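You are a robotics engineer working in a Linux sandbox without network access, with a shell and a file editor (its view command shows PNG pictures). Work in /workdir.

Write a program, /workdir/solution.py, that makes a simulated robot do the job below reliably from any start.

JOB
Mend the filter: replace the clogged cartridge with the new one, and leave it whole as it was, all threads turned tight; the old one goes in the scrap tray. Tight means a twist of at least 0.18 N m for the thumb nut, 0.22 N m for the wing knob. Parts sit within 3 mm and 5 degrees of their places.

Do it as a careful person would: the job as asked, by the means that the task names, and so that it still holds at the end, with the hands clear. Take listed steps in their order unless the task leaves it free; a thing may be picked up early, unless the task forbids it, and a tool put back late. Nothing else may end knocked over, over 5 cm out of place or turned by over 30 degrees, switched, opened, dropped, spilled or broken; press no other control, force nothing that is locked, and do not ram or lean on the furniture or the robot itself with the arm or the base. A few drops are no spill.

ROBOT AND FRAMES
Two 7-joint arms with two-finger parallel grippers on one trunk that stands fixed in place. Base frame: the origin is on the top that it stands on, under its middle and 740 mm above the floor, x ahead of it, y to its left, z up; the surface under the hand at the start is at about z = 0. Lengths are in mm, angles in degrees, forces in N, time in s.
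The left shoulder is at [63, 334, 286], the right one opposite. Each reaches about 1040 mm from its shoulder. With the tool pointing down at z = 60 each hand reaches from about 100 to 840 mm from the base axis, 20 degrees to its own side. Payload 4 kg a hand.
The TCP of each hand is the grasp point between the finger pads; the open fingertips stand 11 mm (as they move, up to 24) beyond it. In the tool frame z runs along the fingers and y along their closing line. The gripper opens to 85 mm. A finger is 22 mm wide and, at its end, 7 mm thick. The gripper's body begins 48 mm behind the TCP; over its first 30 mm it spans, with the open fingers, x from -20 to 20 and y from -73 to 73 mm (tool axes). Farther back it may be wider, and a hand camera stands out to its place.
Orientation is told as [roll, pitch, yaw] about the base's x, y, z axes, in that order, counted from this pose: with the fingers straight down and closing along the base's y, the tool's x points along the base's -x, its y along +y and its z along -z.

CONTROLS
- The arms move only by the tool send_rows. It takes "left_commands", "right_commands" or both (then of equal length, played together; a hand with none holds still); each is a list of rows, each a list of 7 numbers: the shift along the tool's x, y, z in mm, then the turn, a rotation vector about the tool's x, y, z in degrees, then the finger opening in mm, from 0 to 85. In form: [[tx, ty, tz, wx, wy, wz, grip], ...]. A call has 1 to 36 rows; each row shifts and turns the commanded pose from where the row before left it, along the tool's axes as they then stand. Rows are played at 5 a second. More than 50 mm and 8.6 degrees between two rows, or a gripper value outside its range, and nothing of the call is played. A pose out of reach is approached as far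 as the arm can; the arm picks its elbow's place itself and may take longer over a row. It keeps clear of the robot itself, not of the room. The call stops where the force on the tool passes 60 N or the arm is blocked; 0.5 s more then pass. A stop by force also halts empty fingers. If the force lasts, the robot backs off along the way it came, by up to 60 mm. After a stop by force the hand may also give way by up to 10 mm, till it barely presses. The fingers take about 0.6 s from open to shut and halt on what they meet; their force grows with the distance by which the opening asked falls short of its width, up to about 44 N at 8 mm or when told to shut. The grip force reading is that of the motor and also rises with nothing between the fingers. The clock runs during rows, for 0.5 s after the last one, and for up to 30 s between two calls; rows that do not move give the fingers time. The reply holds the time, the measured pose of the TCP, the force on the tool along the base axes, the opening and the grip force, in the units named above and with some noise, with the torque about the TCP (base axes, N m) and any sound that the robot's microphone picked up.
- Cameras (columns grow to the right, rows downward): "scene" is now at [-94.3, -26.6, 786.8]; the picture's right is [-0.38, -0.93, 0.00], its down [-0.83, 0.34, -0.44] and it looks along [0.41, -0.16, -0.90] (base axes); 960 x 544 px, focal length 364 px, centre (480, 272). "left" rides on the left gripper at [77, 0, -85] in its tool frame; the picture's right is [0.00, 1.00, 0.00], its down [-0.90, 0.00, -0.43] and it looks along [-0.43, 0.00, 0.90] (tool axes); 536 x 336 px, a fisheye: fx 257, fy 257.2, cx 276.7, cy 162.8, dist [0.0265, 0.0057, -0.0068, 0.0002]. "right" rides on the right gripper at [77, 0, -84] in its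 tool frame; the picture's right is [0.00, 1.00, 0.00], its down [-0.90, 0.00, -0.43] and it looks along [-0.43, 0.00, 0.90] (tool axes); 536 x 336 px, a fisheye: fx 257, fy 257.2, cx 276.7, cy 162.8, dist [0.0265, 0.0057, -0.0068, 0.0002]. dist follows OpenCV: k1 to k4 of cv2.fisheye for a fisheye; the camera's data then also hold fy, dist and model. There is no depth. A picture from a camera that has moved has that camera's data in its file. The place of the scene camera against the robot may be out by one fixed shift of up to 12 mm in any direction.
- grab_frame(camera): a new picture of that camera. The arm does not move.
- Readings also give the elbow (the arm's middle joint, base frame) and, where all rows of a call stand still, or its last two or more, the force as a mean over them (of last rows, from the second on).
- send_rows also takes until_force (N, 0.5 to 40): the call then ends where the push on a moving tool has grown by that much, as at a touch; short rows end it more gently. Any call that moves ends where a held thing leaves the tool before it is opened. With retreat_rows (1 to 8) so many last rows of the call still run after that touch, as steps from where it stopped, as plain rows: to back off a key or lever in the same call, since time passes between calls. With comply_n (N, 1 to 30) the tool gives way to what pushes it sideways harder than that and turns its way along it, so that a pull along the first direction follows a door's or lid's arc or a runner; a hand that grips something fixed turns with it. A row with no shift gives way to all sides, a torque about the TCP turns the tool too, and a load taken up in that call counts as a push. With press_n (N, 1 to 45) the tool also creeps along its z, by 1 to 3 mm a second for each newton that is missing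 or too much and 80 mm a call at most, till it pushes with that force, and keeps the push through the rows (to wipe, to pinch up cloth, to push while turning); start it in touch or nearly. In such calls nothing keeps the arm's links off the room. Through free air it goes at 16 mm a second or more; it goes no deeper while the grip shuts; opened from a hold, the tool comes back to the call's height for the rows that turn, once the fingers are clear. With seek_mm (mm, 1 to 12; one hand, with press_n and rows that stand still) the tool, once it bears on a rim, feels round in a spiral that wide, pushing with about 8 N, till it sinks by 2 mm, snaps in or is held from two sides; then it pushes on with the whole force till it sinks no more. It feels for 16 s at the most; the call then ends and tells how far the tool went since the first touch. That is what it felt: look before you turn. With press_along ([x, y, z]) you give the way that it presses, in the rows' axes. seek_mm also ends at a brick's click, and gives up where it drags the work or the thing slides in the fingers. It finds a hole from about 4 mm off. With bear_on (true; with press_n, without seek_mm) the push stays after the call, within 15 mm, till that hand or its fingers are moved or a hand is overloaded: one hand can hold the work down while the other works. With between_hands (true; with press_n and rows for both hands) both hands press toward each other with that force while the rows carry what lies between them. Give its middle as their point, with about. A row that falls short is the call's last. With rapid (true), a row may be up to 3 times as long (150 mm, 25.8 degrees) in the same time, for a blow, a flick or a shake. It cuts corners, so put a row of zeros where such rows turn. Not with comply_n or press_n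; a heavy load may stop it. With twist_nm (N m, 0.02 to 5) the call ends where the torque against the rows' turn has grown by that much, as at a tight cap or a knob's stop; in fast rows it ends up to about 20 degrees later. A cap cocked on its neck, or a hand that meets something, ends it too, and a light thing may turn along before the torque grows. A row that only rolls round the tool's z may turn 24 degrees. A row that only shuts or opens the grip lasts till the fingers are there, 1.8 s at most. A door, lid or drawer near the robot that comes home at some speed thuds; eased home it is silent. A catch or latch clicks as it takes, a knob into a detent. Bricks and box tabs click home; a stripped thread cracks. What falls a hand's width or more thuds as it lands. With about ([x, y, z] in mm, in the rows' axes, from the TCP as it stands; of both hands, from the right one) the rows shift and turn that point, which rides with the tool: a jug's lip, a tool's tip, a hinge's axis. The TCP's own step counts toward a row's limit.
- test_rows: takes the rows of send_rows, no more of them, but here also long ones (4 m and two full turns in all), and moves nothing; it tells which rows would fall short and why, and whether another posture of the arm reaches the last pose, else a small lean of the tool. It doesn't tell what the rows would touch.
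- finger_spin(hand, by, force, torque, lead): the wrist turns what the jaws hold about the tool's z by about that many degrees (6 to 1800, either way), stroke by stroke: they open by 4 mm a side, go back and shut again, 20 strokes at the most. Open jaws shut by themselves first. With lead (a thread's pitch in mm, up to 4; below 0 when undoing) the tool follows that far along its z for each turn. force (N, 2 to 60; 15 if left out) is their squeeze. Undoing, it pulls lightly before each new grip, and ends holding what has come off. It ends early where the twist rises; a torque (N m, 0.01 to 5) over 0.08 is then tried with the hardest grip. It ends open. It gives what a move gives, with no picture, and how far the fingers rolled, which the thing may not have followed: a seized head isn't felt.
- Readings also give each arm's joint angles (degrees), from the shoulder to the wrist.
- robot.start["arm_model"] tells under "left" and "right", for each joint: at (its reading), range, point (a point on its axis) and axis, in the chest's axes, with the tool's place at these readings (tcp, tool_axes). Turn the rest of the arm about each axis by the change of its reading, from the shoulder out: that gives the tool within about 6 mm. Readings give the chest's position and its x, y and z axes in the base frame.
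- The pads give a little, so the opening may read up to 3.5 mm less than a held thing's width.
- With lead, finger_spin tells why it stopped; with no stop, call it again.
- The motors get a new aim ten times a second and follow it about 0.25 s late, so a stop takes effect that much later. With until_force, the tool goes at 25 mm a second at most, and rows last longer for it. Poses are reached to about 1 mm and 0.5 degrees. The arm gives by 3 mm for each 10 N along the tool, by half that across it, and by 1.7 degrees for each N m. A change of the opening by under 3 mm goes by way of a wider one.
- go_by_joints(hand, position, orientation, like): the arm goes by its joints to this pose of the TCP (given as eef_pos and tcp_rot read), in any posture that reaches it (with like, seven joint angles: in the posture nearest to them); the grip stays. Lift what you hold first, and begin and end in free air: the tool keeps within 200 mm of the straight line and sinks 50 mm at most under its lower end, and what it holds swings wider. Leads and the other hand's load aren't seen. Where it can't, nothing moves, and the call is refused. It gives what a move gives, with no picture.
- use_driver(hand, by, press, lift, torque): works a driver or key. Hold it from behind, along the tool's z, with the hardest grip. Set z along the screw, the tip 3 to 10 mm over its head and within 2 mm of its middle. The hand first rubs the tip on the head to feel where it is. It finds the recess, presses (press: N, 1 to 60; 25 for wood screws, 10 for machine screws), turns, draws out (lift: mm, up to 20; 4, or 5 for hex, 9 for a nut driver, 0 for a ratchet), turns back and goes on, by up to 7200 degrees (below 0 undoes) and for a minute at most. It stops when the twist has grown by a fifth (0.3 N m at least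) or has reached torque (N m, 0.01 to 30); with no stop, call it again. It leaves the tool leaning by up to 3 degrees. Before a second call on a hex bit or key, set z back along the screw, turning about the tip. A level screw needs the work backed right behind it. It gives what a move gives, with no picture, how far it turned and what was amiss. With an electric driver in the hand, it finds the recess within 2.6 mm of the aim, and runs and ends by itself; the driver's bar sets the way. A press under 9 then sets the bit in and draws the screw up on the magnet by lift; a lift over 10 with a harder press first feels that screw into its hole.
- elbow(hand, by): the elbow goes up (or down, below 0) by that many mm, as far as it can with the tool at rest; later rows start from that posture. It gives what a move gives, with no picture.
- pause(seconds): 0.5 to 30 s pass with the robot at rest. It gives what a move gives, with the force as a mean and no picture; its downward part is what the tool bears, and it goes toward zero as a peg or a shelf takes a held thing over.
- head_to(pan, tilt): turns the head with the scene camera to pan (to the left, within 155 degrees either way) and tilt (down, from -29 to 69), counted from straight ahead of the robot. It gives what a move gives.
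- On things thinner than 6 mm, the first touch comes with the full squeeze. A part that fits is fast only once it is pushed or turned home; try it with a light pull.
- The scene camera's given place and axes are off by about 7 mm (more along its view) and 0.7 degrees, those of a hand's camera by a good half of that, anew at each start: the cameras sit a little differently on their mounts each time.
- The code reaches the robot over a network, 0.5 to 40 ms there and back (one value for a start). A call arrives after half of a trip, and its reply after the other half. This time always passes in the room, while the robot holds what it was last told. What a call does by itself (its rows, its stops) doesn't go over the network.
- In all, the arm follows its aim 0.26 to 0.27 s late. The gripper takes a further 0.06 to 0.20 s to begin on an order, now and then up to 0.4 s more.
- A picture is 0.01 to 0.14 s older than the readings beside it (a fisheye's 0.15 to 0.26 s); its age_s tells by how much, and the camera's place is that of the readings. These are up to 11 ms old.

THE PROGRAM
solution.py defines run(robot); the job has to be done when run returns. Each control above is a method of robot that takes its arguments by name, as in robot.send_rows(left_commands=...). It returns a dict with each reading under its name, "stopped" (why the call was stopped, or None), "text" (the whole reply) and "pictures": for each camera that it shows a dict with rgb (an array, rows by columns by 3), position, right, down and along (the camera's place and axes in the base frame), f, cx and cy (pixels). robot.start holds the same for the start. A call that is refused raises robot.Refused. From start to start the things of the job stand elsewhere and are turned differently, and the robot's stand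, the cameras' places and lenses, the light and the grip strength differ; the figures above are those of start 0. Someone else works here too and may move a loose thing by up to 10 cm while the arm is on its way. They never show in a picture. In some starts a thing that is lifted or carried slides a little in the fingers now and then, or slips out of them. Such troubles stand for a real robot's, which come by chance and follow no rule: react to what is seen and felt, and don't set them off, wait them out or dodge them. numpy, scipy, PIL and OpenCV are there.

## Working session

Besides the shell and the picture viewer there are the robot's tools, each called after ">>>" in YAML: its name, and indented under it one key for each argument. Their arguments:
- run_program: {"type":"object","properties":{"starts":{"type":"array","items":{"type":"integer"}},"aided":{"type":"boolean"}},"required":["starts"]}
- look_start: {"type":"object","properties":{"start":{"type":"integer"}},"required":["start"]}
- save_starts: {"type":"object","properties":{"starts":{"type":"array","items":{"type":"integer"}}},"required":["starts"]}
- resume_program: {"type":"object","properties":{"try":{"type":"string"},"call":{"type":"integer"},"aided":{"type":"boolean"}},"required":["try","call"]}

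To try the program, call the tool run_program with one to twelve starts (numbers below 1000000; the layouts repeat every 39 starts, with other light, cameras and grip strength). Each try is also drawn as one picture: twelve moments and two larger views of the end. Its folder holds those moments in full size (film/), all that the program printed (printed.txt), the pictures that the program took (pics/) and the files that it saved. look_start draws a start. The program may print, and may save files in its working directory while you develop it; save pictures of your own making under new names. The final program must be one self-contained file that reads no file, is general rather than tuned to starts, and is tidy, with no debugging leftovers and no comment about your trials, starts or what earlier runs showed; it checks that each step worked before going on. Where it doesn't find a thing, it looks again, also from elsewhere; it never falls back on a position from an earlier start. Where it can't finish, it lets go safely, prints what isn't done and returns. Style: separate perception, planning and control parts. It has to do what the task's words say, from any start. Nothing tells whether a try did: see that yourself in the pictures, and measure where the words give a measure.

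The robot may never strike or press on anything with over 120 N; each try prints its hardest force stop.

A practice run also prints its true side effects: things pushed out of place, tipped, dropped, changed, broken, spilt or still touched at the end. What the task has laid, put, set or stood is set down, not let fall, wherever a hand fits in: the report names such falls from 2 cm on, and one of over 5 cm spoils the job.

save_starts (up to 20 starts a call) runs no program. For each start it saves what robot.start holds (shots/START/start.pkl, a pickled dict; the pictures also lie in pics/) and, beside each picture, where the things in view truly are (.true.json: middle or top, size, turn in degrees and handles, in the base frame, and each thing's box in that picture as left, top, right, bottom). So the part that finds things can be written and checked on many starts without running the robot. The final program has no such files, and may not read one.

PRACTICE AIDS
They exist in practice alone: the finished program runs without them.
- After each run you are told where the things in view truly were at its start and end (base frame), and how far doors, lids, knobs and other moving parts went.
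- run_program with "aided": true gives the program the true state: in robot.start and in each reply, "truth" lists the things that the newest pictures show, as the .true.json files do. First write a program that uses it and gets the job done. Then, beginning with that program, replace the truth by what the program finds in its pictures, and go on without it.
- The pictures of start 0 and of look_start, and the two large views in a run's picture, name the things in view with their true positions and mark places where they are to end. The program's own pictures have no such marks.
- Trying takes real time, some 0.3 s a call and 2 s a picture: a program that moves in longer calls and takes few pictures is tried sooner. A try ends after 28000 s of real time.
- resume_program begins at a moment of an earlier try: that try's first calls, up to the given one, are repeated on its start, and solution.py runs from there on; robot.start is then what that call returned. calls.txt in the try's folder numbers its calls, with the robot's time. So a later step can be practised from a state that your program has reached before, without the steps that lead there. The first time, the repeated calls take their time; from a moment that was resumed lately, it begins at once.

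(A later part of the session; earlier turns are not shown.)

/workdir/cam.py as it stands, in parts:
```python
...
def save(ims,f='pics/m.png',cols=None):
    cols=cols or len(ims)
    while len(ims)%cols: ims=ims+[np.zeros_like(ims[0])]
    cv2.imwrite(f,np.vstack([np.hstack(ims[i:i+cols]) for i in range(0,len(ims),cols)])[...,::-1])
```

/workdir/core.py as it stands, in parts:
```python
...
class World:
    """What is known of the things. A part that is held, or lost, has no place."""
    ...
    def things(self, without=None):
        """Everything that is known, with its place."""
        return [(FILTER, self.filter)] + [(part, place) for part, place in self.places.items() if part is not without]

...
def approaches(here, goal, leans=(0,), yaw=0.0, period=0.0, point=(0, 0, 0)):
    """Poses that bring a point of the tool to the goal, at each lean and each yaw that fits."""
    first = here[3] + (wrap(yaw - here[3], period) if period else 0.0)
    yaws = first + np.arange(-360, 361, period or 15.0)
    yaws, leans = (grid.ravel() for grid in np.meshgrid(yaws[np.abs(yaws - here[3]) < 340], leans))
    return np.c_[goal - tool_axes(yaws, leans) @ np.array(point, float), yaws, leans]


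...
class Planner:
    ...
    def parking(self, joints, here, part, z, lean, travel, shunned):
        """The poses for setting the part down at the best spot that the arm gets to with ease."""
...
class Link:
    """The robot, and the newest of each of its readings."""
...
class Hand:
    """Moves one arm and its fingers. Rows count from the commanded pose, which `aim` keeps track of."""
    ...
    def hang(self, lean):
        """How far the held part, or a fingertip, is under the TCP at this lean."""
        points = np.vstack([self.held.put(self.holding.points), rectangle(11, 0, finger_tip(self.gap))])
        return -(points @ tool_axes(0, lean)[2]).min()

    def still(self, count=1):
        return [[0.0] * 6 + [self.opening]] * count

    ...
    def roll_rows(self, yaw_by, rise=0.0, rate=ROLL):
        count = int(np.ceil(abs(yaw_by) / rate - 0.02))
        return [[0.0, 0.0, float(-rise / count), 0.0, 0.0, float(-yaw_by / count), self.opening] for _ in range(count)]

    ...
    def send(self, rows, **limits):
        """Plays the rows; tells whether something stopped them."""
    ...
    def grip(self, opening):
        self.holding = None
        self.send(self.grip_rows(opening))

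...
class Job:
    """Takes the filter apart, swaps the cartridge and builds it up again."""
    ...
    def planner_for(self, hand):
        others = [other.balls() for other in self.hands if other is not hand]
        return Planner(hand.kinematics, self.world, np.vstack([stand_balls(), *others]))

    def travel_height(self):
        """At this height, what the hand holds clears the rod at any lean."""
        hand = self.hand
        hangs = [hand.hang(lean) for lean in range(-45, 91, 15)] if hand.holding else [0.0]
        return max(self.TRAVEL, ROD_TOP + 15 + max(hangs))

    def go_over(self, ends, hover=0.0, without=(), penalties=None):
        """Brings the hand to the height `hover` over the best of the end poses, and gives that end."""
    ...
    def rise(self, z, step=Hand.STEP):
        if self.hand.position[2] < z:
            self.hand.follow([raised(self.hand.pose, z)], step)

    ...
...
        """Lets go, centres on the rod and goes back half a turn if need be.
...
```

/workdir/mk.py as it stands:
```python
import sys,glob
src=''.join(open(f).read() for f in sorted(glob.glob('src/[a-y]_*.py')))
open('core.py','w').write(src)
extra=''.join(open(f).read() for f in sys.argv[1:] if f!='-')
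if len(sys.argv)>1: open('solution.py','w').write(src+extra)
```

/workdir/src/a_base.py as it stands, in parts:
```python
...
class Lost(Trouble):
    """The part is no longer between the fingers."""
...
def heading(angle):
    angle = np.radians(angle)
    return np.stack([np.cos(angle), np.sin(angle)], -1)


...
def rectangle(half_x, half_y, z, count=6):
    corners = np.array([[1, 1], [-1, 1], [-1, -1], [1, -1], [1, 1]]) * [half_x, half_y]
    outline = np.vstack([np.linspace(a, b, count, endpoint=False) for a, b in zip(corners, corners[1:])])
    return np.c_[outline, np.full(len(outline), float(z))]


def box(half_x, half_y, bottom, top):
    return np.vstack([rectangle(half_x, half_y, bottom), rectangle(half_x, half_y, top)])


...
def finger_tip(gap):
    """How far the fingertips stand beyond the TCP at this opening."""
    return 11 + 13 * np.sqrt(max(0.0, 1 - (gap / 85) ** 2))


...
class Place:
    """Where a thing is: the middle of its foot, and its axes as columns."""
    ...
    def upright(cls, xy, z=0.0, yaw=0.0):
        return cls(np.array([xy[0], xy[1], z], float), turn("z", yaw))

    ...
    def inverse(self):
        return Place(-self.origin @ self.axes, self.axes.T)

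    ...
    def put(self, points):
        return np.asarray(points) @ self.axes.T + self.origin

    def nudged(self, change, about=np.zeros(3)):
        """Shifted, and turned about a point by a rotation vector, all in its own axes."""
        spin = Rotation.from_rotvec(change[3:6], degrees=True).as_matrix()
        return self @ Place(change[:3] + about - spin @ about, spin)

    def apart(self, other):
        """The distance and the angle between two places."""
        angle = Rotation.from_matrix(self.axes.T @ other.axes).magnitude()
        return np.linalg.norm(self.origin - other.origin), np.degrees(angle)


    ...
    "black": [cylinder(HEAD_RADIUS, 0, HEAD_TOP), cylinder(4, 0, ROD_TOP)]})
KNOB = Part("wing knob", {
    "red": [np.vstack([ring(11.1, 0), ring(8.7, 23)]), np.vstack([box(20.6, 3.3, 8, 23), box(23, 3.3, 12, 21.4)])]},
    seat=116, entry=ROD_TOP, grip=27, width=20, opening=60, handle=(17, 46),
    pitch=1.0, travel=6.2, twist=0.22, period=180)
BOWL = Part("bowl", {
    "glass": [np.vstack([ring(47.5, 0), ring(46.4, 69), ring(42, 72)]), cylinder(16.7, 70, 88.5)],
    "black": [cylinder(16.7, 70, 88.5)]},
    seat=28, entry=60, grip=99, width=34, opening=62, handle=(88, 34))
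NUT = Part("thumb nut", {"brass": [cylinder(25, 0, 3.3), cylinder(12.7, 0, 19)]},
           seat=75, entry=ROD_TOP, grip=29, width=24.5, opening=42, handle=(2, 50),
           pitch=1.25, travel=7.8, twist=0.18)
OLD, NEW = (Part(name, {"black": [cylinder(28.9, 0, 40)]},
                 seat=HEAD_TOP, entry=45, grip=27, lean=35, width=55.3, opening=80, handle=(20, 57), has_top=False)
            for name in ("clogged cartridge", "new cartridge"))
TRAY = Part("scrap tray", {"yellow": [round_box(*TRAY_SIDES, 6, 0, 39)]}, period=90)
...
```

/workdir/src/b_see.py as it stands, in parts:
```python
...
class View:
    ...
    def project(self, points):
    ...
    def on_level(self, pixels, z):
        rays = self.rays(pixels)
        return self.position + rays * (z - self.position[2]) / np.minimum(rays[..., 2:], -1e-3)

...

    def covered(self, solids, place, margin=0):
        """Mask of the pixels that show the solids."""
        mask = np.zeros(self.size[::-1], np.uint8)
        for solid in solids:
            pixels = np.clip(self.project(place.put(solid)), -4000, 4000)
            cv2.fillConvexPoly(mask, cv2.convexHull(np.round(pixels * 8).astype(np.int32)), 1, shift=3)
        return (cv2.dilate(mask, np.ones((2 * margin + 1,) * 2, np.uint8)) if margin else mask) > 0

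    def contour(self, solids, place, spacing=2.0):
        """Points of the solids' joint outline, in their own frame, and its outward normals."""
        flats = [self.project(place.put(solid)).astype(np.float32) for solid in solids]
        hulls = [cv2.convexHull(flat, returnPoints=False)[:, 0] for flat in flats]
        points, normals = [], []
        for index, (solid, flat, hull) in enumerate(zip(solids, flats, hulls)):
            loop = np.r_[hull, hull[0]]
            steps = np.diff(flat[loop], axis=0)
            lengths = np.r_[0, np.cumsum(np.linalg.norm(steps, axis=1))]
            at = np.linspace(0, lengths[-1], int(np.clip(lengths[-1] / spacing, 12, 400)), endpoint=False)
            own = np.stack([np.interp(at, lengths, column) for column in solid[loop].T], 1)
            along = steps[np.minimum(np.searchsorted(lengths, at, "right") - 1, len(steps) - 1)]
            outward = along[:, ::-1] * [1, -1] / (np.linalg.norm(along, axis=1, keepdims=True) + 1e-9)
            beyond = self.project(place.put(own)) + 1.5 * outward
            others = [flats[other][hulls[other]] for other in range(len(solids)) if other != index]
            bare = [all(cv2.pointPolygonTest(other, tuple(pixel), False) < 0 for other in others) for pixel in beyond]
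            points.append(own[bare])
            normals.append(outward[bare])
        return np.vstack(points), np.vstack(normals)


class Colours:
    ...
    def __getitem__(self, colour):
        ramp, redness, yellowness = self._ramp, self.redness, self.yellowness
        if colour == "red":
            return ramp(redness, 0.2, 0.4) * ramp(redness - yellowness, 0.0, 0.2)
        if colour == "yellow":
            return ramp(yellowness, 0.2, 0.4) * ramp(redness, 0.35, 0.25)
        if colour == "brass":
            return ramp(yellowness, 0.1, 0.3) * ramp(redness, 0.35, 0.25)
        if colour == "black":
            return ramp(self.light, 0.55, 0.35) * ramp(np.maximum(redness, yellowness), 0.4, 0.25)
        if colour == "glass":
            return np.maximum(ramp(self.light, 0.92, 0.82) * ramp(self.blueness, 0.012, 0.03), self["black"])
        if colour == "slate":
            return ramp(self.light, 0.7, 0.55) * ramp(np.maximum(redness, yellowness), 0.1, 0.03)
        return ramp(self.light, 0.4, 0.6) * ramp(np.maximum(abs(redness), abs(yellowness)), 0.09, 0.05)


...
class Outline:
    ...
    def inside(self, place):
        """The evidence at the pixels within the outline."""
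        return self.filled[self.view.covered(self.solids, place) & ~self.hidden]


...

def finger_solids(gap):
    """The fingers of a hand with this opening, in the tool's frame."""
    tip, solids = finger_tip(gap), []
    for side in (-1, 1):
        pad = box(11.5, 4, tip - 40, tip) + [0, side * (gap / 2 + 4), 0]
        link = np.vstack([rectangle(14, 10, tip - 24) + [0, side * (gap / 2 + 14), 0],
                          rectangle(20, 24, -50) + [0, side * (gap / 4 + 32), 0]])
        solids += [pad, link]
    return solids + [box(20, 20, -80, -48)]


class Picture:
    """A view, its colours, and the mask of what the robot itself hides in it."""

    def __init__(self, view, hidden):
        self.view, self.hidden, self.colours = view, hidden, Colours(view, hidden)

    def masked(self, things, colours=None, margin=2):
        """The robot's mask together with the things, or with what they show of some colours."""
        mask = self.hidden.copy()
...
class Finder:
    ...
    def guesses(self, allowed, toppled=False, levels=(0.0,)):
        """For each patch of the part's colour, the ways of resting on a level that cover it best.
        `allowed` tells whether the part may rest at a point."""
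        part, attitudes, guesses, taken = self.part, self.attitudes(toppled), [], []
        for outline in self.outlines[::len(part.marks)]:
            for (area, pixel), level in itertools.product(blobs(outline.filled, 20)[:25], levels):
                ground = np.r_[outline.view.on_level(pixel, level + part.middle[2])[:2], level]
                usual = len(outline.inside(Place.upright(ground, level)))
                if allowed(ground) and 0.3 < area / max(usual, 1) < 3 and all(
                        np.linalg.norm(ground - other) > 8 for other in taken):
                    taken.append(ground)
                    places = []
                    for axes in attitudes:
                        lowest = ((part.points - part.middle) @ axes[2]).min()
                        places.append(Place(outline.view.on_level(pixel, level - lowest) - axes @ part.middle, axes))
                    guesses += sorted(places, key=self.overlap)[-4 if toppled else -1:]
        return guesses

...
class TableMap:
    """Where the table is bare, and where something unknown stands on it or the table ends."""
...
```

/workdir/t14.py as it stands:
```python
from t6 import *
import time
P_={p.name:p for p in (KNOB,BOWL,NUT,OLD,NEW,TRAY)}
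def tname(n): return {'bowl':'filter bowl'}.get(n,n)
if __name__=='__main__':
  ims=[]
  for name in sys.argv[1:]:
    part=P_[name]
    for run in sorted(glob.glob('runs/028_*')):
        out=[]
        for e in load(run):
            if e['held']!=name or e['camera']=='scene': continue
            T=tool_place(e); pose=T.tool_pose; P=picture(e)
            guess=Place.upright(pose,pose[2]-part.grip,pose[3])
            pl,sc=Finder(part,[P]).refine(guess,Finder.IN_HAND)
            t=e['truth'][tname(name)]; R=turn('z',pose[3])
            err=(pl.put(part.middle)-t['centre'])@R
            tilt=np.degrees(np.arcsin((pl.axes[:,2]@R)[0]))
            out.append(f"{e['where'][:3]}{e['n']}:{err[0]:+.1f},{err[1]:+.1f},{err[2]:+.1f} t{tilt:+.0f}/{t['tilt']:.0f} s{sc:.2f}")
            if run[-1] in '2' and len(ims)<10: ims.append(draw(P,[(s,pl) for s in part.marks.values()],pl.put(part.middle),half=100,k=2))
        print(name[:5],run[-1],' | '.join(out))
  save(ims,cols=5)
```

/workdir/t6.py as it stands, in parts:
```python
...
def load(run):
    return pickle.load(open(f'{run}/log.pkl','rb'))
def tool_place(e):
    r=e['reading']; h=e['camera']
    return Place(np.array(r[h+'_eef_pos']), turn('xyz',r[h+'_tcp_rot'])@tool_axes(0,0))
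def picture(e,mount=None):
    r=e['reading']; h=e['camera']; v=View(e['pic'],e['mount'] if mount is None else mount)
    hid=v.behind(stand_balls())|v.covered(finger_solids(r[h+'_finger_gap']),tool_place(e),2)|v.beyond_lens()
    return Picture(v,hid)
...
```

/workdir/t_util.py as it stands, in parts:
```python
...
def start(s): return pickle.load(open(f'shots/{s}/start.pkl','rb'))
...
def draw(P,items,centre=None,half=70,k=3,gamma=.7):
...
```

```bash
        hand.follow([np.r_[guess.xy, pose[2:]]])
        end = self.planner.stroke_end(hand.joints, hand.pose, 1)
        for yaw_by in (end - hand.pose[3], -180, 90):
            hand.send(hand.roll_rows(yaw_by) + hand.still())
            pictures.append(self.eyes.from_hand(hand))
        self.go_over(approaches(hand.pose, [*guess.xy, 190], (OLD.lean,)), without=(FILTER,))
        pictures.append(self.eyes.from_hand(hand))
        place, knob, self.eyes.mount, quality = calibrate(pictures, guess)
        print(f"  filter {place.xy.round(2)} knob {knob.yaw:.1f} mount {self.eyes.mount.round(2)} {quality:.2f}")
        if quality < 0.4:
            raise Trouble("the filter could not be made out from close by")
        self.note_filter(place, knob.yaw)

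    def look(self, part, within):
        """Looks for a part that should stand on the table under the hand. If it does not, it is lost."""
        world = self.world
        thought = Place.upright(world.places[part].xy, 0.0, world.places[part].yaw)
        finder = Finder(part, [self.eyes.from_hand(self.hand)], world.things(part))
        guesses = finder.guesses(lambda point: np.linalg.norm(point - thought.origin) < within)
        fits = finder.ranked([thought, *guesses], Finder.ON_TABLE, 0.0)
        print(f"  hand: {part.name}", [(place.xy.round(1), round(score, 2)) for place, score in fits[:2]])
        if fits[0][1] < 0.55:
            return world.lose(part)
        world.places[part] = fits[0][0]
        return fits[0][0]

    def glances(self, centre):
        """Wide pictures of a spot, and then of the table all round it."""
        hand = self.hand
        ring_spots = centre + 250 * heading(np.arange(0, 360, 60.0))
        for spot in [centre, *ring_spots[self.world.table.open_radius(ring_spots) > -60]]:
            try:
                self.go_over(approaches(hand.pose, [*spot, 20], (OLD.lean, 20, 50), point=self.WIDE_LOOK))
            except NoWay:
                continue
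            yield self.eyes.from_hand(hand)

    def find_tray(self):
        world = self.world
        thought = [world.places[TRAY]] if TRAY in world.places else []
        for picture in self.glances((thought or [world.filter])[0].xy):
            finder = Finder(TRAY, [picture], world.things(TRAY))
            fits = finder.ranked(thought + finder.guesses(world.may_rest_at), Finder.ON_TABLE, 0.0)
            print(f"  tray:", [(place.xy.round(1), round(score, 2)) for place, score in fits[:2]])
            if fits and fits[0][1] > 0.5:
                world.places[TRAY] = fits[0][0]
                return
        raise Trouble("the scrap tray is nowhere in sight")

    def sightings(self, part):
        """Spots where a lost part may be: where it last was, then where wide pictures show its like."""
        world = self.world
        centre = world.last_known.get(part, world.filter.xy)
        yield centre
        for picture in self.glances(centre):
            finder = Finder(part, [picture], world.things(), alike_only=True)
            fits = finder.ranked(finder.guesses(world.may_rest_at, toppled=True), Finder.ANYHOW, 0.4)
            print(f"  glance: {part.name}", [(place.xy.round(), round(score, 2)) for place, score in fits[:4]])
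            yield from (place.put(part.middle)[:2] for place, _ in fits[:6])
        yield world.filter.xy

    def search(self, part):
        self.hand.opening, inspected = 85.0, []
        for spot in self.sightings(part):
            if all(np.linalg.norm(spot - other) > 40 for other in inspected):
                inspected.append(spot)
                if self.inspect(part, spot):
                    return
        raise Trouble(f"the {part.name} is nowhere in sight")

    def inspect(self, part, spot):
        """Looks at a spot from three sides; tells whether the part is there, and notes how it lies."""
        hand, world, pictures, yaws = self.hand, self.world, [], []
        for _ in range(3):
            ends = approaches(hand.pose, [*spot, 30], (0, 25, 45), point=self.CLOSE_LOOK)
            try:
                yaws.append(self.go_over(ends[(np.abs(wrap(ends[:, [3]] - yaws)) > 70).all(1)])[3])
            except NoWay:
                break
            pictures.append(self.eyes.from_hand(hand))
        if not pictures:
            return False
        fits = locate(part, pictures, spot, world.things(), world.may_rest_at)
        print(f"  inspect: {part.name}", [(place.put(part.middle).round(), round(place.tilt), round(score, 2)) for place, score in fits[:6]])
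        if fits and fits[0][1] > 0.55:
            world.places[part] = fits[0][0]
        return part in world.places

    # ---- handling parts ----

    def grasp(self, part, pose, place, widths):
        """Goes down round the part and shuts the fingers; tells whether they hold something that wide."""
        hand, opening = self.hand, self.hand.opening
        blocked = hand.feel(pose, 10)
        if not blocked:
            hand.settle(pose)
        if hand.position[2] < pose[2] + 5:
            hand.grip(0)
            if widths[0] < hand.gap < widths[1]:
                hand.hold(part, place)
                del self.world.places[part]
                return True
        self.failed_poses.append(pose)
        hand.grip(opening)
        self.rise(self.TRAVEL, 20)
        self.world.lose(part)
        return False

    def lift(self):
        """Lifts the held part straight up, gently at first, and clear of the rod if it is near it."""
        hand = self.hand
        pose, name = hand.pose, hand.holding.name
        if hand.feel(raised(pose, pose[2] + 30), 18):
            raise Lost(f"the {name} is caught")
        if np.linalg.norm(pose[:2] - self.world.filter.xy) < 100:
            self.rise(ROD_TOP + 20 + hand.hang(pose[4]), 12)

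    def pick_up(self, part):
        """Takes a part that stands on the table, after a look from above and one from close by."""
        hand, thought = self.hand, self.world.places[part]
        hand.opening = max(part.opening, 66.0)
        pose = self.go_over(usual_grasps(hand.pose, part, thought), max(125, part.grip + 60), (part,))

        def aim(place, z):
            yaw = pose[3] + (wrap(place.yaw - pose[3], part.period) if part.period else 0.0)
            return np.array([*place.xy, z, yaw, part.lean])

        place = self.look(part, 150)
        if place is None or np.linalg.norm(place.xy - thought.xy) > 25:
            return
        near = aim(place, part.height + 28)
        hand.follow([raised(near, hand.pose[2]), near])
        hand.settle(near, 1.0)
        place = self.look(part, 12)
        if place and np.linalg.norm(place.xy - near[:2]) < 8:
            hand.opening = part.opening
            hand.settle(aim(place, near[2]))
            if self.grasp(part, aim(place, part.grip), place, (part.width - 4, part.width + 4)):
                self.rise(part.grip + 40, 15)

    def recover(self, part):
        """Takes a part that lies anyhow. Unless that gives the usual hold, it stands the part up."""
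        hand, place = self.hand, self.world.places[part]
        ends, penalties, hand.opening = recovering_grasps(hand.pose, part, place)
        pose = self.go_over(ends, self.TRAVEL, (part,), penalties)
        near = raised(pose, pose[2] + 50)
        hand.follow([near], 25)
        hand.settle(near)
        if self.grasp(part, pose, place, (10, 70)):
            self.lift()
            if place.tilt > 5 or pose[4] != part.lean:
                self.park(part, releasing_lean(part, righting_lean(place, pose)))

    def set_down(self, pose):
        """Lowers the held part till it bears, and lets go; tells whether it got down as far as the pose."""
        hand, part = self.hand, self.hand.holding
        hand.feel(raised(pose, pose[2] - 10), 4)
        arrived = hand.position[2] < pose[2] + 14
        if arrived:
            hand.grip(min(hand.gap + 14, 85))
        else:
            self.failed_poses.append(pose)
        self.rise(pose[2] + 45, 20)
        self.rise(part.height + 60)
        return arrived

    def park(self, part, lean=None):
        """Stands the held part on a bare spot of the table."""
        hand, lean = self.hand, part.lean if lean is None else lean
        for _ in range(4):
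            ends = self.planner.parking(hand.joints, hand.pose, part, hand.hang(lean), lean, self.travel_height(),
                                        [pose[:2] for pose in self.failed_poses])
            pose = self.go_over(ends, hand.hang(lean) + 55)
            middle = (Place.of_tool(pose) @ hand.held).put(part.middle)
            if self.set_down(pose):
                self.world.places[part] = Place.upright(middle, 0.0, pose[3])
                return
        raise Trouble(f"there is no bare spot for the {part.name}")

    def scrap(self, part):
        hand, world = self.hand, self.world
        self.find_tray()
        tray = world.places[TRAY]
        ends = approaches(hand.pose, [*tray.xy, TRAY_FLOOR + part.grip], TRAY_LEANS, tray.yaw, TRAY.period)
        pose = self.go_over(ends, TRAY.height + 50, (TRAY,))
        if self.set_down(raised(pose, TRAY_FLOOR + hand.hang(pose[4]))):
            self.find_tray()
            world.places[part] = Place.upright(pose, TRAY_FLOOR)
            if not world.is_scrapped(part):
                world.lose(part)

    def take_off(self, part):
        """Takes a part off the rod."""
        hand, world = self.hand, self.world
        place = Place.upright(world.filter.xy, max(world.places[part].z, part.seat), world.places[part].yaw)
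        hand.opening = part.opening
        pose = self.go_over(usual_grasps(hand.pose, part, place), 180, (FILTER,))
        near = raised(pose, place.z + part.height + 26)
        hand.follow([near], 25)
        hand.settle(near)
        if self.grasp(part, pose, place, (part.width - 4, part.width + 4)):
            world.tight.discard(part)
            if part.pitch:
                self.unscrew(part, place.z - part.seat)
            self.lift()

    def put_on(self, part):
        """Brings the held part over the rod and down to its place, and turns it tight if it has a thread."""
        hand, world = self.hand, self.world
        hang = hand.hang(part.lean)
        foot = hand.held.origin * [1, 0, 1]
        ends = approaches(hand.pose, [*world.filter.xy, part.seat + part.travel], (part.lean,), point=foot)
        pose = self.go_over(ends, ROD_TOP + 20 + hang, (FILTER,))
        near = raised(pose, part.entry + hang + 10)
        hand.follow([near], 15)
        hand.settle(near)
        hand.feel(raised(pose, pose[2] - 5), 5)
        print(f"  {part.name} stops {hand.position[2] - pose[2]:.1f} over its place")
        if hand.position[2] > pose[2] + 1.5:
            hand.seek_down(6)
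            print(f"  {part.name} stops {hand.position[2] - pose[2]:.1f} over its place")
        proud = hand.position[2] - pose[2]
        if proud > 6.5:
            self.lift()
            self.park(part)
            return
        sure = self.screw_on(part) if part.pitch else proud < 2.5
        hand.grip(part.opening)
        self.rise(180, 25)
        world.places[part] = Place.upright(world.filter.xy, part.seat, hand.pose[3])
        if not sure:
            world.lose(part)

    # ---- threads ----

    def regrip(self, part, risen, end, way):
        """Lets go, centres on the rod and goes back half a turn if need be.
        Gives the rows that grip again, and how far the stroke then has to go."""
        hand = self.hand
        hand.holding = None
        z = part.seat + part.grip + np.clip(risen, 0, part.travel)
        centred = np.array([*self.world.filter.xy, z, hand.pose[3], 0.0])
        to_go = wrap(way * (end - centred[3]) - 90) + 90
        back = Planner.STROKE if to_go < 70 else 0.0
        hand.send(hand.grip_rows(part.opening) + hand.rows_through([centred]) + hand.roll_rows(-way * back))
        hand.aim.origin += 0.7 * (hand.position - hand.aim.origin)
        centred[3] = hand.pose[3]
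        return hand.rows_through([centred]) + hand.grip_rows(0), to_go + back

    def check_grip(self, part):
        if abs(self.hand.gap - part.width) > 5:
            raise Lost(f"the fingers do not hold the {part.name}")

    def unscrew(self, part, risen):
        """Half turns with a light pull, till the part follows the pull."""
        hand = self.hand
        end = self.planner.stroke_end(hand.joints, hand.pose, 1)
        hand.holding, rows, to_go = None, [], max(end - hand.pose[3], 20.0)
        for _ in range(round(2 * part.travel / part.pitch) + 10):
            lead = part.pitch * to_go / 360
            risen += lead
            pull = 2.5 * min(to_go / 180, 1) if risen > 0.7 * part.travel else 0.0
            hand.send(rows + hand.roll_rows(to_go, lead + pull) + hand.still(3 if pull else 0))
            self.check_grip(part)
            print(f"  risen {risen:.2f} z {hand.position[2]} F {hand.force} gap {hand.gap}")
            if pull and hand.force[2] > -3 and not hand.feel(raised(hand.pose, hand.pose[2] + 7), 7):
                hand.hold(part, Place.upright(hand.position, hand.position[2] - part.grip, hand.pose[3]))
                return
            rows, to_go = self.regrip(part, risen, end, 1)
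        raise Trouble(f"the {part.name} does not come off its thread")

    def screw_on(self, part):
        """Half turns down the thread till the twist rises; tells whether the part came home and is tight."""
        hand, risen, jams = self.hand, part.travel, 0
        end = self.planner.stroke_end(hand.joints, hand.pose, -1)
        for _ in range(round(2 * part.travel / part.pitch) + 10):
            rows, to_go = self.regrip(part, risen, end, -1)
            yaw = hand.pose[3]
            rows += hand.roll_rows(-to_go, -part.pitch * to_go / 360 - 0.8, 12 if risen < part.pitch else Hand.ROLL)
            met = hand.send(rows, twist_nm=0.2)
            self.check_grip(part)
            risen -= part.pitch * (wrap(yaw - hand.pose[3] - 120) + 120) / 360
            print(f"  left {risen:.2f} z {hand.position[2]} F {hand.force} T {hand.torque} gap {hand.gap} {met}")
            if met and risen > 1.2 * part.pitch:
                jams += 1
                if jams == 3:
                    break
            elif met and self.tighten(part, end):
                self.world.tight.add(part)
                return True
        return False

    def tighten(self, part, end):
        """With a fresh grip, turns slowly on to twice the twist that is asked for."""
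        hand = self.hand
        hand.send(self.regrip(part, 0.0, end, -1)[0])
        self.check_grip(part)
        yaw = hand.pose[3]
        stopped = hand.send(hand.roll_rows(-66, 0, 2) + hand.still(3), twist_nm=2 * part.twist)
        print(f"  tight {stopped} after {wrap(yaw - hand.pose[3]):.0f} gap {hand.gap}", hand.torque)
        return stopped or abs(hand.torque[2]) > 1.5 * part.twist


def run(robot):
    job = Job(robot)
    steps = job.steps()
    for index, (name, step) in enumerate(steps):
        print(f"{name} ({job.link.reading['clock']:.0f} s)")
        try:
            step()
        except (Trouble, robot.Refused) as trouble:
            print(f"Stopped: {trouble}. Not done: {'; '.join(name for name, _ in steps[index:])}.")
            if job.hand:
                with contextlib.suppress(Trouble, robot.Refused):
                    job.let_go()
            return
'''
s=s.replace('''        self.scene_shift = np.zeros(3)
''','').replace('''        view.position += self.scene_shift
''','')
open('/workdir/src/d_control.py','w').write(s)
s=open('/workdir/src/a_base.py').read()
s=s.replace('import itertools\n','import contextlib\nimport itertools\n')
open('/workdir/src/a_base.py','w').write(s)
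s=open('/workdir/src/b_see.py').read()
s=s.replace('''class TableMap:''','''def locate(part, pictures, spot, things, may_rest_at):
    """How a part may lie near a spot, loose or on the rod: places with their scores, the best first."""
    axis = dict(things)[FILTER].xy
    finder = Finder(part, pictures, things, alike_only=True)
    guesses = finder.guesses(lambda point: np.linalg.norm(point[:2] - spot) < 110 and may_rest_at(point),
                             toppled=True, levels=(0.0, HEAD_TOP, NUT.seat, KNOB.seat))
    fits = finder.ranked(sorted(guesses, key=finder.overlap)[-14:], Finder.ANYHOW, 0.0)
    if np.linalg.norm(spot - axis) < 110:
        finder = Finder(part, pictures)
        guesses = [max((Place.upright(axis, z) @ Place(np.zeros(3), axes) for axes in finder.attitudes(False)),
                       key=finder.overlap) for z in {part.seat, part.seat + 8, part.entry}]
        fits += finder.ranked(guesses, Finder.ANYHOW, 0.0)
    return sorted(fits, key=lambda pair: -pair[1])


class TableMap:''')
open('/workdir/src/b_see.py','w').write(s)
E
python3 mk.py && python3 -c "import core" && time OMP_NUM_THREADS=1 python3 t16.py "[(75,65,4,0),(75,65,4,-0.7),(75,65,3,0)]"
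```

```text
(75, 65, 4, 0) axis rms 0.61 q 0.936 mount [-2.1 -0.2 -0.8  0.2 -0.2  0.3] wing +0.2±0.3(0.79) bowl +0.2±0.5(0.89) thum +0.6±0.5(0.95) new  +0.4±0.4(0.98)
(75, 65, 4, -0.7) axis rms 0.61 q 0.933 mount [-2.1 -0.8 -0.8  0.3 -0.2  0.3] wing -0.2±0.3(0.79) bowl -0.1±0.5(0.89) thum +0.2±0.5(0.94) new  +0.2±0.5(0.98)
(75, 65, 3, 0) axis rms 0.60 q 0.935 mount [-2.1  0.1 -0.3  0.1 -0.2  0.3] wing +0.2±0.3(0.78) bowl +0.2±0.5(0.89) thum +0.6±0.5(0.94) new  +0.3±0.4(0.98)
real	0m37.870s
user	0m54.604s
sys	0m1.067s
```

```bash
cd /workdir && cat > t18.py <<'E'
from t14 import *
import time
L={e['n']:e for e in load('runs/028_start0')}
W=World(); T=L[310]['truth']; W.filter=Place.upright([215,0],0,L[6]['truth']['wing knob']['yaw'])
W.places={NEW:Place.upright([215,0],35),NUT:Place.upright([215,0],75),KNOB:Place.upright(T['wing knob']['centre'],0,T['wing knob']['yaw'])}
print(T['filter bowl'])
ims=[]
for ns in ((303,317,320),(306,310,314),(303,)):
    Ps=[picture(L[n]) for n in ns]; t=time.time()
    fits=locate(BOWL,Ps,np.array([240,40]),W.things(),W.may_rest_at)
    print(ns,round(time.time()-t,1),[(p.put(BOWL.middle).round(),round(p.tilt),round(s,2)) for p,s in fits[:8]])
    ims+=[draw(P,[(s,fits[0][0]) for s in BOWL.marks.values()],fits[0][0].put(BOWL.middle),half=80,k=2) for P in Ps]
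save(ims[:5],cols=5)
E
OMP_NUM_THREADS=1 python3 t18.py
cat > dev.py <<'E'


# ---------------- development hooks (not part of the final program) ----------------
import pickle as _pk, time as _time, sys as _sys
import builtins as _b
np.set_printoptions(precision=1, suppress=True, linewidth=200, legacy='1.25')
_dbg = []
def print(*a):
    line = ' '.join(map(str, a)).replace('array', ''); _dbg.append(line)
    if line.startswith(('Stopped', 'real', '!')): _b.print(line[:200])
    if len(_dbg) % 20 == 0: open('debug.txt', 'w').write('\n'.join(_dbg) + '\n')
_call = Link.call
_state = {'last': {}, 'n': 0, 'rel': None, 'job': None, 'log': [], 'inspect': 0}
_NAMES = {'bowl': 'filter bowl'}
def _dev_call(self, control, **arguments):
    reply = _call(self, control, **arguments)
    _state['n'] += 1
    job = _state['job']
    T = {t['name']: t for t in reply.get('truth', []) if 'centre' in t}
    held = job.hand.holding if job and job.hand else None
    if reply.get('stopped') and 'until_force' not in arguments and 'twist_nm' not in arguments or reply.get('heard') or 'out of reach' in reply.get('text', '') and control != 'elbow':
        print(f"    [call {_state['n']} {control}] stopped={str(reply.get('stopped'))[:150]} heard={reply.get('heard')}", [l[:120] for l in reply['text'].split('\n') if 'out of reach' in l])
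    for name, t in T.items():
        old = _state['last'].get(name)
        if held and name == _NAMES.get(held.name, held.name):
            h = job.hand
            rel = h.place.inverse.put(t['centre']) - h.held.put(held.middle)
            if _state['rel'] is None or _state['rel'][0] != name or np.abs(rel - _state['rel'][1]).max() > 2:
                print(f"    [call {_state['n']} t={self.reading['clock']}] in hand {name}: off {rel.round(1)} tilt {t['tilt']} tcp z {h.position[2]} gap {h.gap}")
                _state['rel'] = (name, rel)
        elif old and (np.linalg.norm(np.subtract(t['centre'], old['centre'])) > 8 or abs(t['tilt'] - old['tilt']) > 3):
            print(f"    [call {_state['n']} t={self.reading['clock']}] MOVED {name}: {old['centre']} -> {t['centre']} tilt {t['tilt']} yaw {t['yaw']}", job.hand.position if job.hand else '')
        _state['last'][name] = t
    if control == 'grab_frame':
        f = _sys._getframe(3)
        W = job.world
        _state['log'].append(dict(n=_state['n'], camera=arguments['camera'], pic=reply['pictures'][arguments['camera']],
            reading={k: v for k, v in self.reading.items() if k not in ('pictures', 'text', 'truth')}, truth=dict(_state['last']),
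            held=held and held.name, mount=job.eyes.mount.copy(), where=f.f_code.co_name + '/' + f.f_back.f_code.co_name,
            spot=f.f_locals.get('spot'), things=W.filter and [(p.name, q.origin, q.axes) for p, q in W.things()],
            part=getattr(f.f_locals.get('part'), 'name', None), side=job.hand and job.hand.side))
    return reply
Link.call = _dev_call
_played = Hand.played
def _dev_played(self, rows, stopped):
    aim = self.aim
    for row in rows:
        aim = aim.nudged(np.array(row[:6]))
    shift, angle = aim.apart(self.place)
    if not stopped and (shift > 7 or angle > 3.5):
        print(f"    [call {_state['n']}] {self.side} off aim {shift:.1f} mm {angle:.1f} deg, {len(rows)} rows, q {self.joints}")
    _played(self, rows, stopped)
Hand.played = _dev_played
_init = Job.__init__
def _dev_init(self, robot):
    _init(self, robot); _state['job'] = self
    _state['last'].update({t['name']: t for t in robot.start.get('truth', []) if 'centre' in t})
    _state['rng'] = np.random.default_rng(int(abs(robot.start['pictures']['scene']['position'][0]) * 1000 + abs(robot.start['left_eef_pos'][0]) * 10))
Job.__init__ = _dev_init
_steps = Job.steps
def _dev_steps(self):
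    def wrap_step(index, step):
        def go():
            _state['step'] = index
            if self.hand:
                W = self.world
                _pk.dump(dict(n=_state['n'], side=self.hand.side, mount=self.eyes.mount, filter=(W.filter.origin, W.filter.axes), table=W.table.__dict__,
                    tight=[p.name for p in W.tight], places={p.name: (q.origin, q.axes) for p, q in W.places.items()}, opening=self.hand.opening, last=_state['last']), open(f'state{index}.pkl', 'wb'))
                print(f'    [state{index} saved after call {_state["n"]}]')
            step()
        return go
    steps = [(name, wrap_step(i, step)) for i, (name, step) in enumerate(_steps(self))]
    if RESUME:
        S = _pk.load(open(f'/workdir/runs/{RESUME[0]}/state{RESUME[1]}.pkl', 'rb')); W = self.world
        P = {p.name: p for p in (KNOB, BOWL, NUT, OLD, NEW, TRAY)}
        self.hand = self.hands[S['side'] == 'right']; self.hand.opening = S['opening']
        self.eyes.mount = S['mount']
        W.filter = Place(*S['filter']); W.table = TableMap.__new__(TableMap); W.table.__dict__.update(S['table'])
        W.tight = {P[n] for n in S['tight']}; W.places = {P[n]: Place(*q) for n, q in S['places'].items()}
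        self.planner = self.planner_for(self.hand); _state['n'] = S['n']; _state['last'].update(S['last'])
        steps = steps[RESUME[1]:RESUME[2]]
    return steps
Job.steps = _dev_steps
RESUME = None
_run = run
def run(robot):
    t = _time.time()
    try:
        _run(robot)
    finally:
        _pk.dump(_state['log'], open('log.pkl', 'wb'))
        print('real time', round(_time.time() - t), 'calls', _state['n'], 'clock', _state['job'].link.reading['clock'], 'slips', sum('slipped' in l for l in _dbg), 'seeks', sum('it sank' in l for l in _dbg))
        open('debug.txt', 'w').write('\n'.join(_dbg) + '\n')
E
cat > sab.py <<'E'

# deliberate test drops: each part once, on its way back (the old cartridge on its way out)
_dropped = set()
def _sabotaged(method):
    def wrapper(self, part, *a):
        rng, hand = _state['rng'], self.hand
        if part not in _dropped and not a and part in SAB_PARTS:
            _dropped.add(part)
            mode = rng.choice(SAB_MODES)
            if mode == 'topple':
                lean = part.lean + rng.choice([70, 80]) * (1 if part.lean == 0 else -1)
                if part is NUT or part is KNOB: lean = rng.choice([85, 100])
                z = max(hand.hang(lean) + rng.uniform(10, 40), 60 + 90 * (lean > 90))
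                ends = self.planner.parking(hand.joints, hand.pose, part, z, lean, self.travel_height(), [])
                try: self.go_over(ends)
                except NoWay: pass
            else:
                xy = self.world.filter.xy + heading(rng.uniform(0, 360)) * (rng.uniform(0, 12) if mode == 'rod' else rng.uniform(20, 110))
                self.go_over(approaches(hand.pose, [*xy, self.travel_height()], (part.lean,)))
            print(f'! test drop {part.name} {mode} from {hand.pose.round()}')
            hand.grip(85); hand.send(hand.still(4)); hand.grip(85)
            self.rise(self.TRAVEL)
            raise Lost('test drop')
        return method(self, part, *a)
    return wrapper
Job.put_on = _sabotaged(Job.put_on); Job.scrap = _sabotaged(Job.scrap)
SAB_PARTS = (OLD, NEW, NUT, BOWL, KNOB); SAB_MODES = ['topple', 'topple', 'near', 'rod']
E
cat > brk.py <<'E'

# breakaway torque, as found and as left
def _breakaway(self, part, label):
    hand = self.hand; out = []
    for _ in range(14):
        hand.send(hand.roll_rows(2, 0, 2) + hand.still(2)); out.append(round(float(hand.torque[2]), 2))
    t = _state['last'].get(part.name, {})
    print(f'! {label} {part.name}', out, t.get('yaw'))
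_unscrew = Job.unscrew
def _dev_unscrew(self, part, risen):
    if risen < 0.1: _breakaway(self, part, 'found')
    _unscrew(self, part, risen)
Job.unscrew = _dev_unscrew
_tighten = Job.tighten; _tested = set()
def _dev_tighten(self, part, end):
    done = _tighten(self, part, end)
    if done and part not in _tested:
        _tested.add(part)
        self.hand.send(self.regrip(part, 0.0, end, -1)[0]); _breakaway(self, part, 'left')
        return False
    return done
Job.tighten = _dev_tighten
E
python3 mk.py dev.py brk.py; python3 -c "import solution"
```

```text
{'name': 'filter bowl', 'centre': [282.0, 87.0, 48.0], 'size': [91.0, 91.0, 88.0], 'yaw': -49.0, 'tilt': 87, 'foot_top_z': [-18.0, 114.0]}
(303, 317, 320) 9.9 [(array([282.,  88.,  49.]), 87, np.float64(0.83)), (array([274.,  74.,  75.]), 152, np.float64(0.37)), (array([279.,  76.,  79.]), 134, np.float64(0.36)), (array([279.,  76.,  80.]), 134, np.float64(0.36)), (array([294.,  95.,  60.]), 69, np.float64(0.29)), (array([225.,  -3., 102.]), 21, np.float64(0.2)), (array([294.,  88.,  55.]), 122, np.float64(0.18)), (array([288.,  90.,  65.]), 96, np.float64(0.17))]
(306, 310, 314) 6.5 [(array([296., 103.,  51.]), 85, np.float64(0.4)), (array([296., 102.,  52.]), 87, np.float64(0.38)), (array([285.,  99.,  54.]), 98, np.float64(0.25)), (array([294.,  88.,  57.]), 62, np.float64(0.22)), (array([295.,  92.,  40.]), 105, np.float64(0.22)), (array([299.,  98.,  48.]), 61, np.float64(0.19)), (array([220.,  -7., 104.]), 26, np.float64(0.18)), (array([291., 104.,  50.]), 79, np.float64(0.18))]
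(303,) 2.0 [(array([285.,  73.,  89.]), 115, np.float64(0.48)), (array([296., 101.,  51.]), 92, np.float64(0.46)), (array([217.,   5.,  55.]), 37, np.float64(0.34)), (array([222.,  -3.,  69.]), 35, np.float64(0.32)), (array([295.,  92.,  54.]), 124, np.float64(0.31)), (array([287.,  95.,  62.]), 87, np.float64(0.28)), (array([224., -16., 157.]), 19, np.float64(0.26))]
```

View /workdir/pics/m.png

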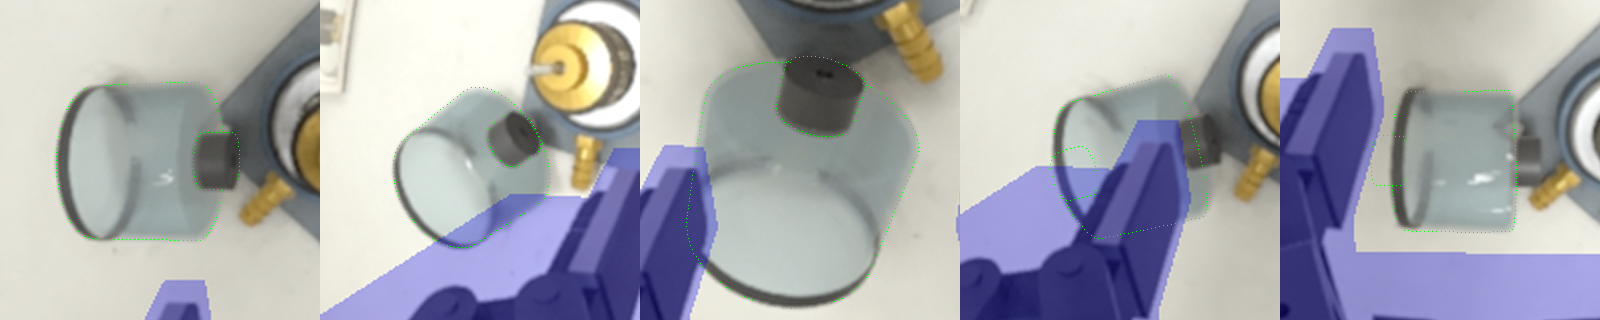

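```bash
cd /workdir && python3 - <<'E'
s=open('src/b_see.py').read()
a=s.index('    def covered(self, solids, place, margin=0):'); b=s.index('    def contour(self')
s=s[:a]+'''    def patch(self, solids, place):
        """The window of the picture that holds the solids, and their mask within it."""
        flats = [np.clip(self.project(place.put(solid)), -4000, 4000) for solid in solids]
        first = np.clip(np.vstack(flats).min(0).astype(int) - 1, 0, np.subtract(self.size, 1))
        last = np.clip(np.vstack(flats).max(0).astype(int) + 2, first + 1, self.size)
        mask = np.zeros((last - first)[::-1], np.uint8)
        for flat in flats:
            cv2.fillConvexPoly(mask, cv2.convexHull(np.round((flat - first) * 8).astype(np.int32)), 1, shift=3)
        return np.s_[first[1]:last[1], first[0]:last[0]], mask > 0

    def covered(self, solids, place, margin=0):
        """Mask of the pixels that show the solids."""
        mask = np.zeros(self.size[::-1], np.uint8)
        window, mask[window] = self.patch(solids, place)
        return cv2.dilate(mask, np.ones((2 * margin + 1,) * 2, np.uint8)) > 0

'''+s[b:]
s=s.replace('''        return self.filled[self.view.covered(self.solids, place) & ~self.hidden]
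''','''        window, mask = self.view.patch(self.solids, place)
        return self.filled[window][mask & ~self.hidden[window]]

    def centred(self, place, pixel, z):
        """The place, shifted on the level `z` so that the middle of what it shows is at the pixel."""
        window, mask = self.view.patch(self.solids, place)
        rows, columns = np.nonzero(mask & ~self.hidden[window])
        if not len(rows):
            return place
        middle = [columns.mean() + window[1].start, rows.mean() + window[0].start]
        return Place(place.origin + self.view.on_level(pixel, z) - self.view.on_level(middle, z), place.axes)
''')
s=s.replace('''                        lowest = ((part.points - part.middle) @ axes[2]).min()
                        places.append(Place(outline.view.on_level(pixel, level - lowest) - axes @ part.middle, axes))
''','''                        z = level - ((part.points - part.middle) @ axes[2]).min()
                        place = Place(outline.view.on_level(pixel, z) - axes @ part.middle, axes)
                        places.append(outline.centred(place, pixel, z))
''')
s=s.replace('''            return ramp(self.light, 0.55, 0.35) * ramp(np.maximum(redness, yellowness), 0.4, 0.25)
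''','''            grey = ramp(np.maximum(redness, yellowness), 0.4, 0.25) * ramp(self.blueness, 0.06, 0.035)
            return ramp(self.light, 0.55, 0.35) * grey
''')
open('src/b_see.py','w').write(s)
E
python3 mk.py; cat > t19.py <<'E'
from t14 import *
L={e['n']:e for e in load('runs/028_start0')}
ims=[]
for n in (303,299,241,207):
    e=L[n]; P=picture(e); im=(255*(P.view.rgb/255)**.6).astype(np.uint8); im=np.ascontiguousarray(cv2.resize(im,None,fx=1.8,fy=1.8))
    for s in finger_solids(e['reading'][e['camera']+'_finger_gap']):
        m=cv2.resize(P.view.covered([s],tool_place(e),2).astype(np.uint8),None,fx=1.8,fy=1.8,interpolation=0)
        cv2.drawContours(im,cv2.findContours(m,0,1)[0],-1,(0,255,0),1)
    ims.append(im[300:])
save(ims,cols=2)
E
python3 t19.py
```

```text
(no output)
```

View /workdir/pics/m.png

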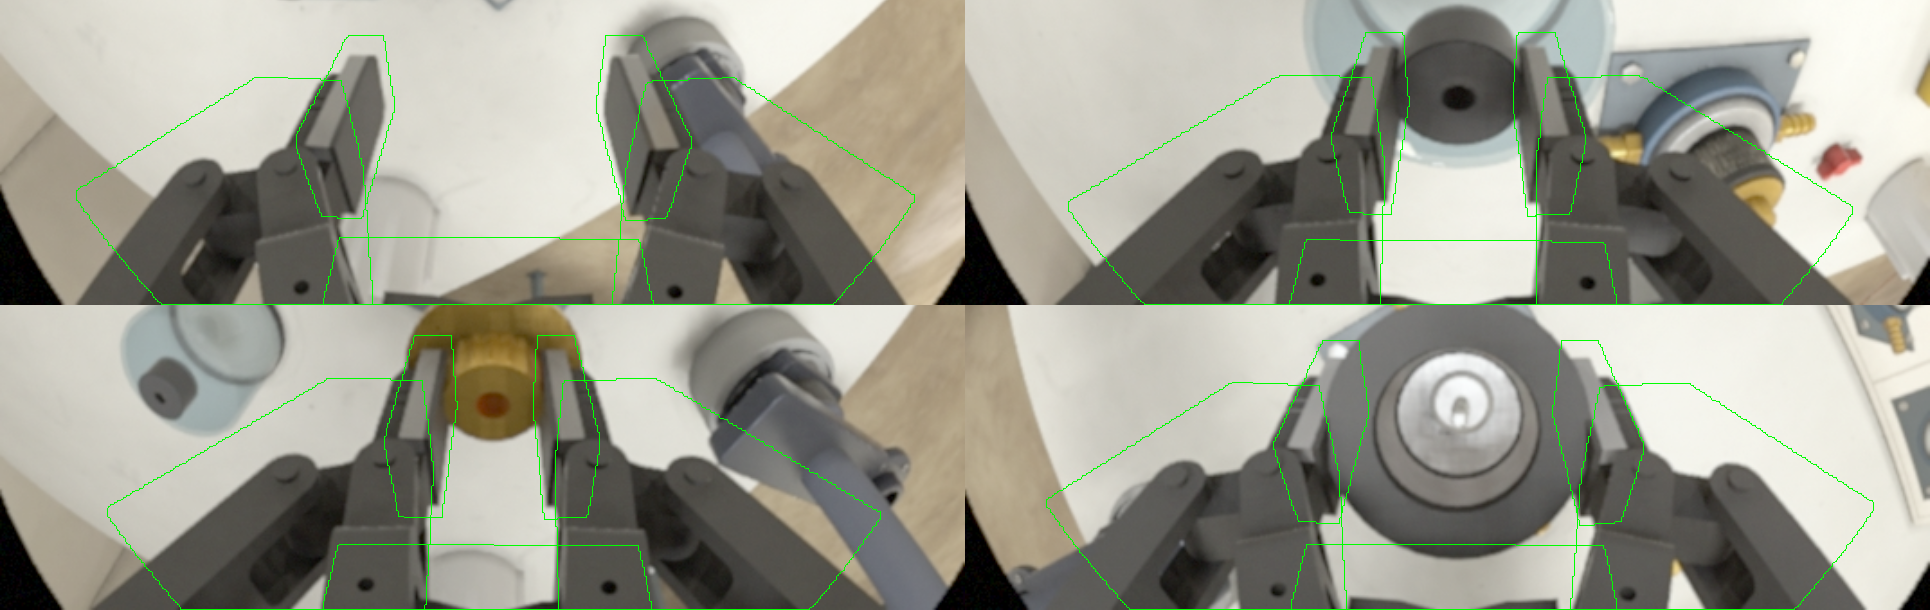

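```bash
cd /workdir && python3 - <<'E'
s=open('src/b_see.py').read()
a=s.index('def finger_solids(gap):'); b=s.index('class Picture:')
s=s[:a]+'''def finger_solids(gap):
    """The fingers of a hand with this opening, in the tool's frame."""
    def slab(z, inner, outer):
        return rectangle(12, (outer - inner) / 2, z) + [0, (inner + outer) / 2, 0]

    tip, face = finger_tip(gap), gap / 2
    pad = np.vstack([slab(tip - 2, face, face + 9), slab(tip - 16, face, face + 13), slab(tip - 44, face, face + 13)])
    links = np.vstack([slab(tip - 34, face + 2, 0.85 * face + 36), slab(-80, face / 2, 86)])
    return [solid * [1, side, 1] for solid in (pad, links) for side in (-1, 1)] + [box(20, 30, -80, -62)]


'''+s[b:]
open('src/b_see.py','w').write(s)
E
python3 mk.py; python3 t19.py; cp pics/m.png pics/m2.png; OMP_NUM_THREADS=1 python3 t18.py | sed 's/np.float64//g; s/array//g' | cut -c1-250
```

```text
{'name': 'filter bowl', 'centre': [282.0, 87.0, 48.0], 'size': [91.0, 91.0, 88.0], 'yaw': -49.0, 'tilt': 87, 'foot_top_z': [-18.0, 114.0]}
(303, 317, 320) 6.8 [(([282.,  88.,  49.]), 87, (0.89)), (([282.,  88.,  48.]), 87, (0.88)), (([282.,  81.,  70.]), 130, (0.43)), (([276.,  77.,  68.]), 154, (0.36)), (([224.,  -5., 102.]), 19, (0.19)), (([224.,  -3., 102.]), 21, (0.19)), (([276., 10
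(306, 310, 314) 5.2 [(([282.,  88.,  49.]), 88, (0.82)), (([282.,  88.,  49.]), 88, (0.82)), (([282.,  88.,  49.]), 88, (0.82)), (([296., 103.,  49.]), 86, (0.4)), (([286.,  92.,  53.]), 106, (0.36)), (([220.,  -7., 103.]), 26, (0.18)), (([220.,  -7.
(303,) 1.9 [(([282.,  89.,  47.]), 88, (0.92)), (([282.,  89.,  47.]), 88, (0.91)), (([285.,  73.,  89.]), 115, (0.49)), (([285.,  68., 100.]), 119, (0.44)), (([234.,  -5.,  89.]), 9, (0.33)), (([227.,  -3.,  73.]), 20, (0.3)), (([202.,  19.,  18.]),
```

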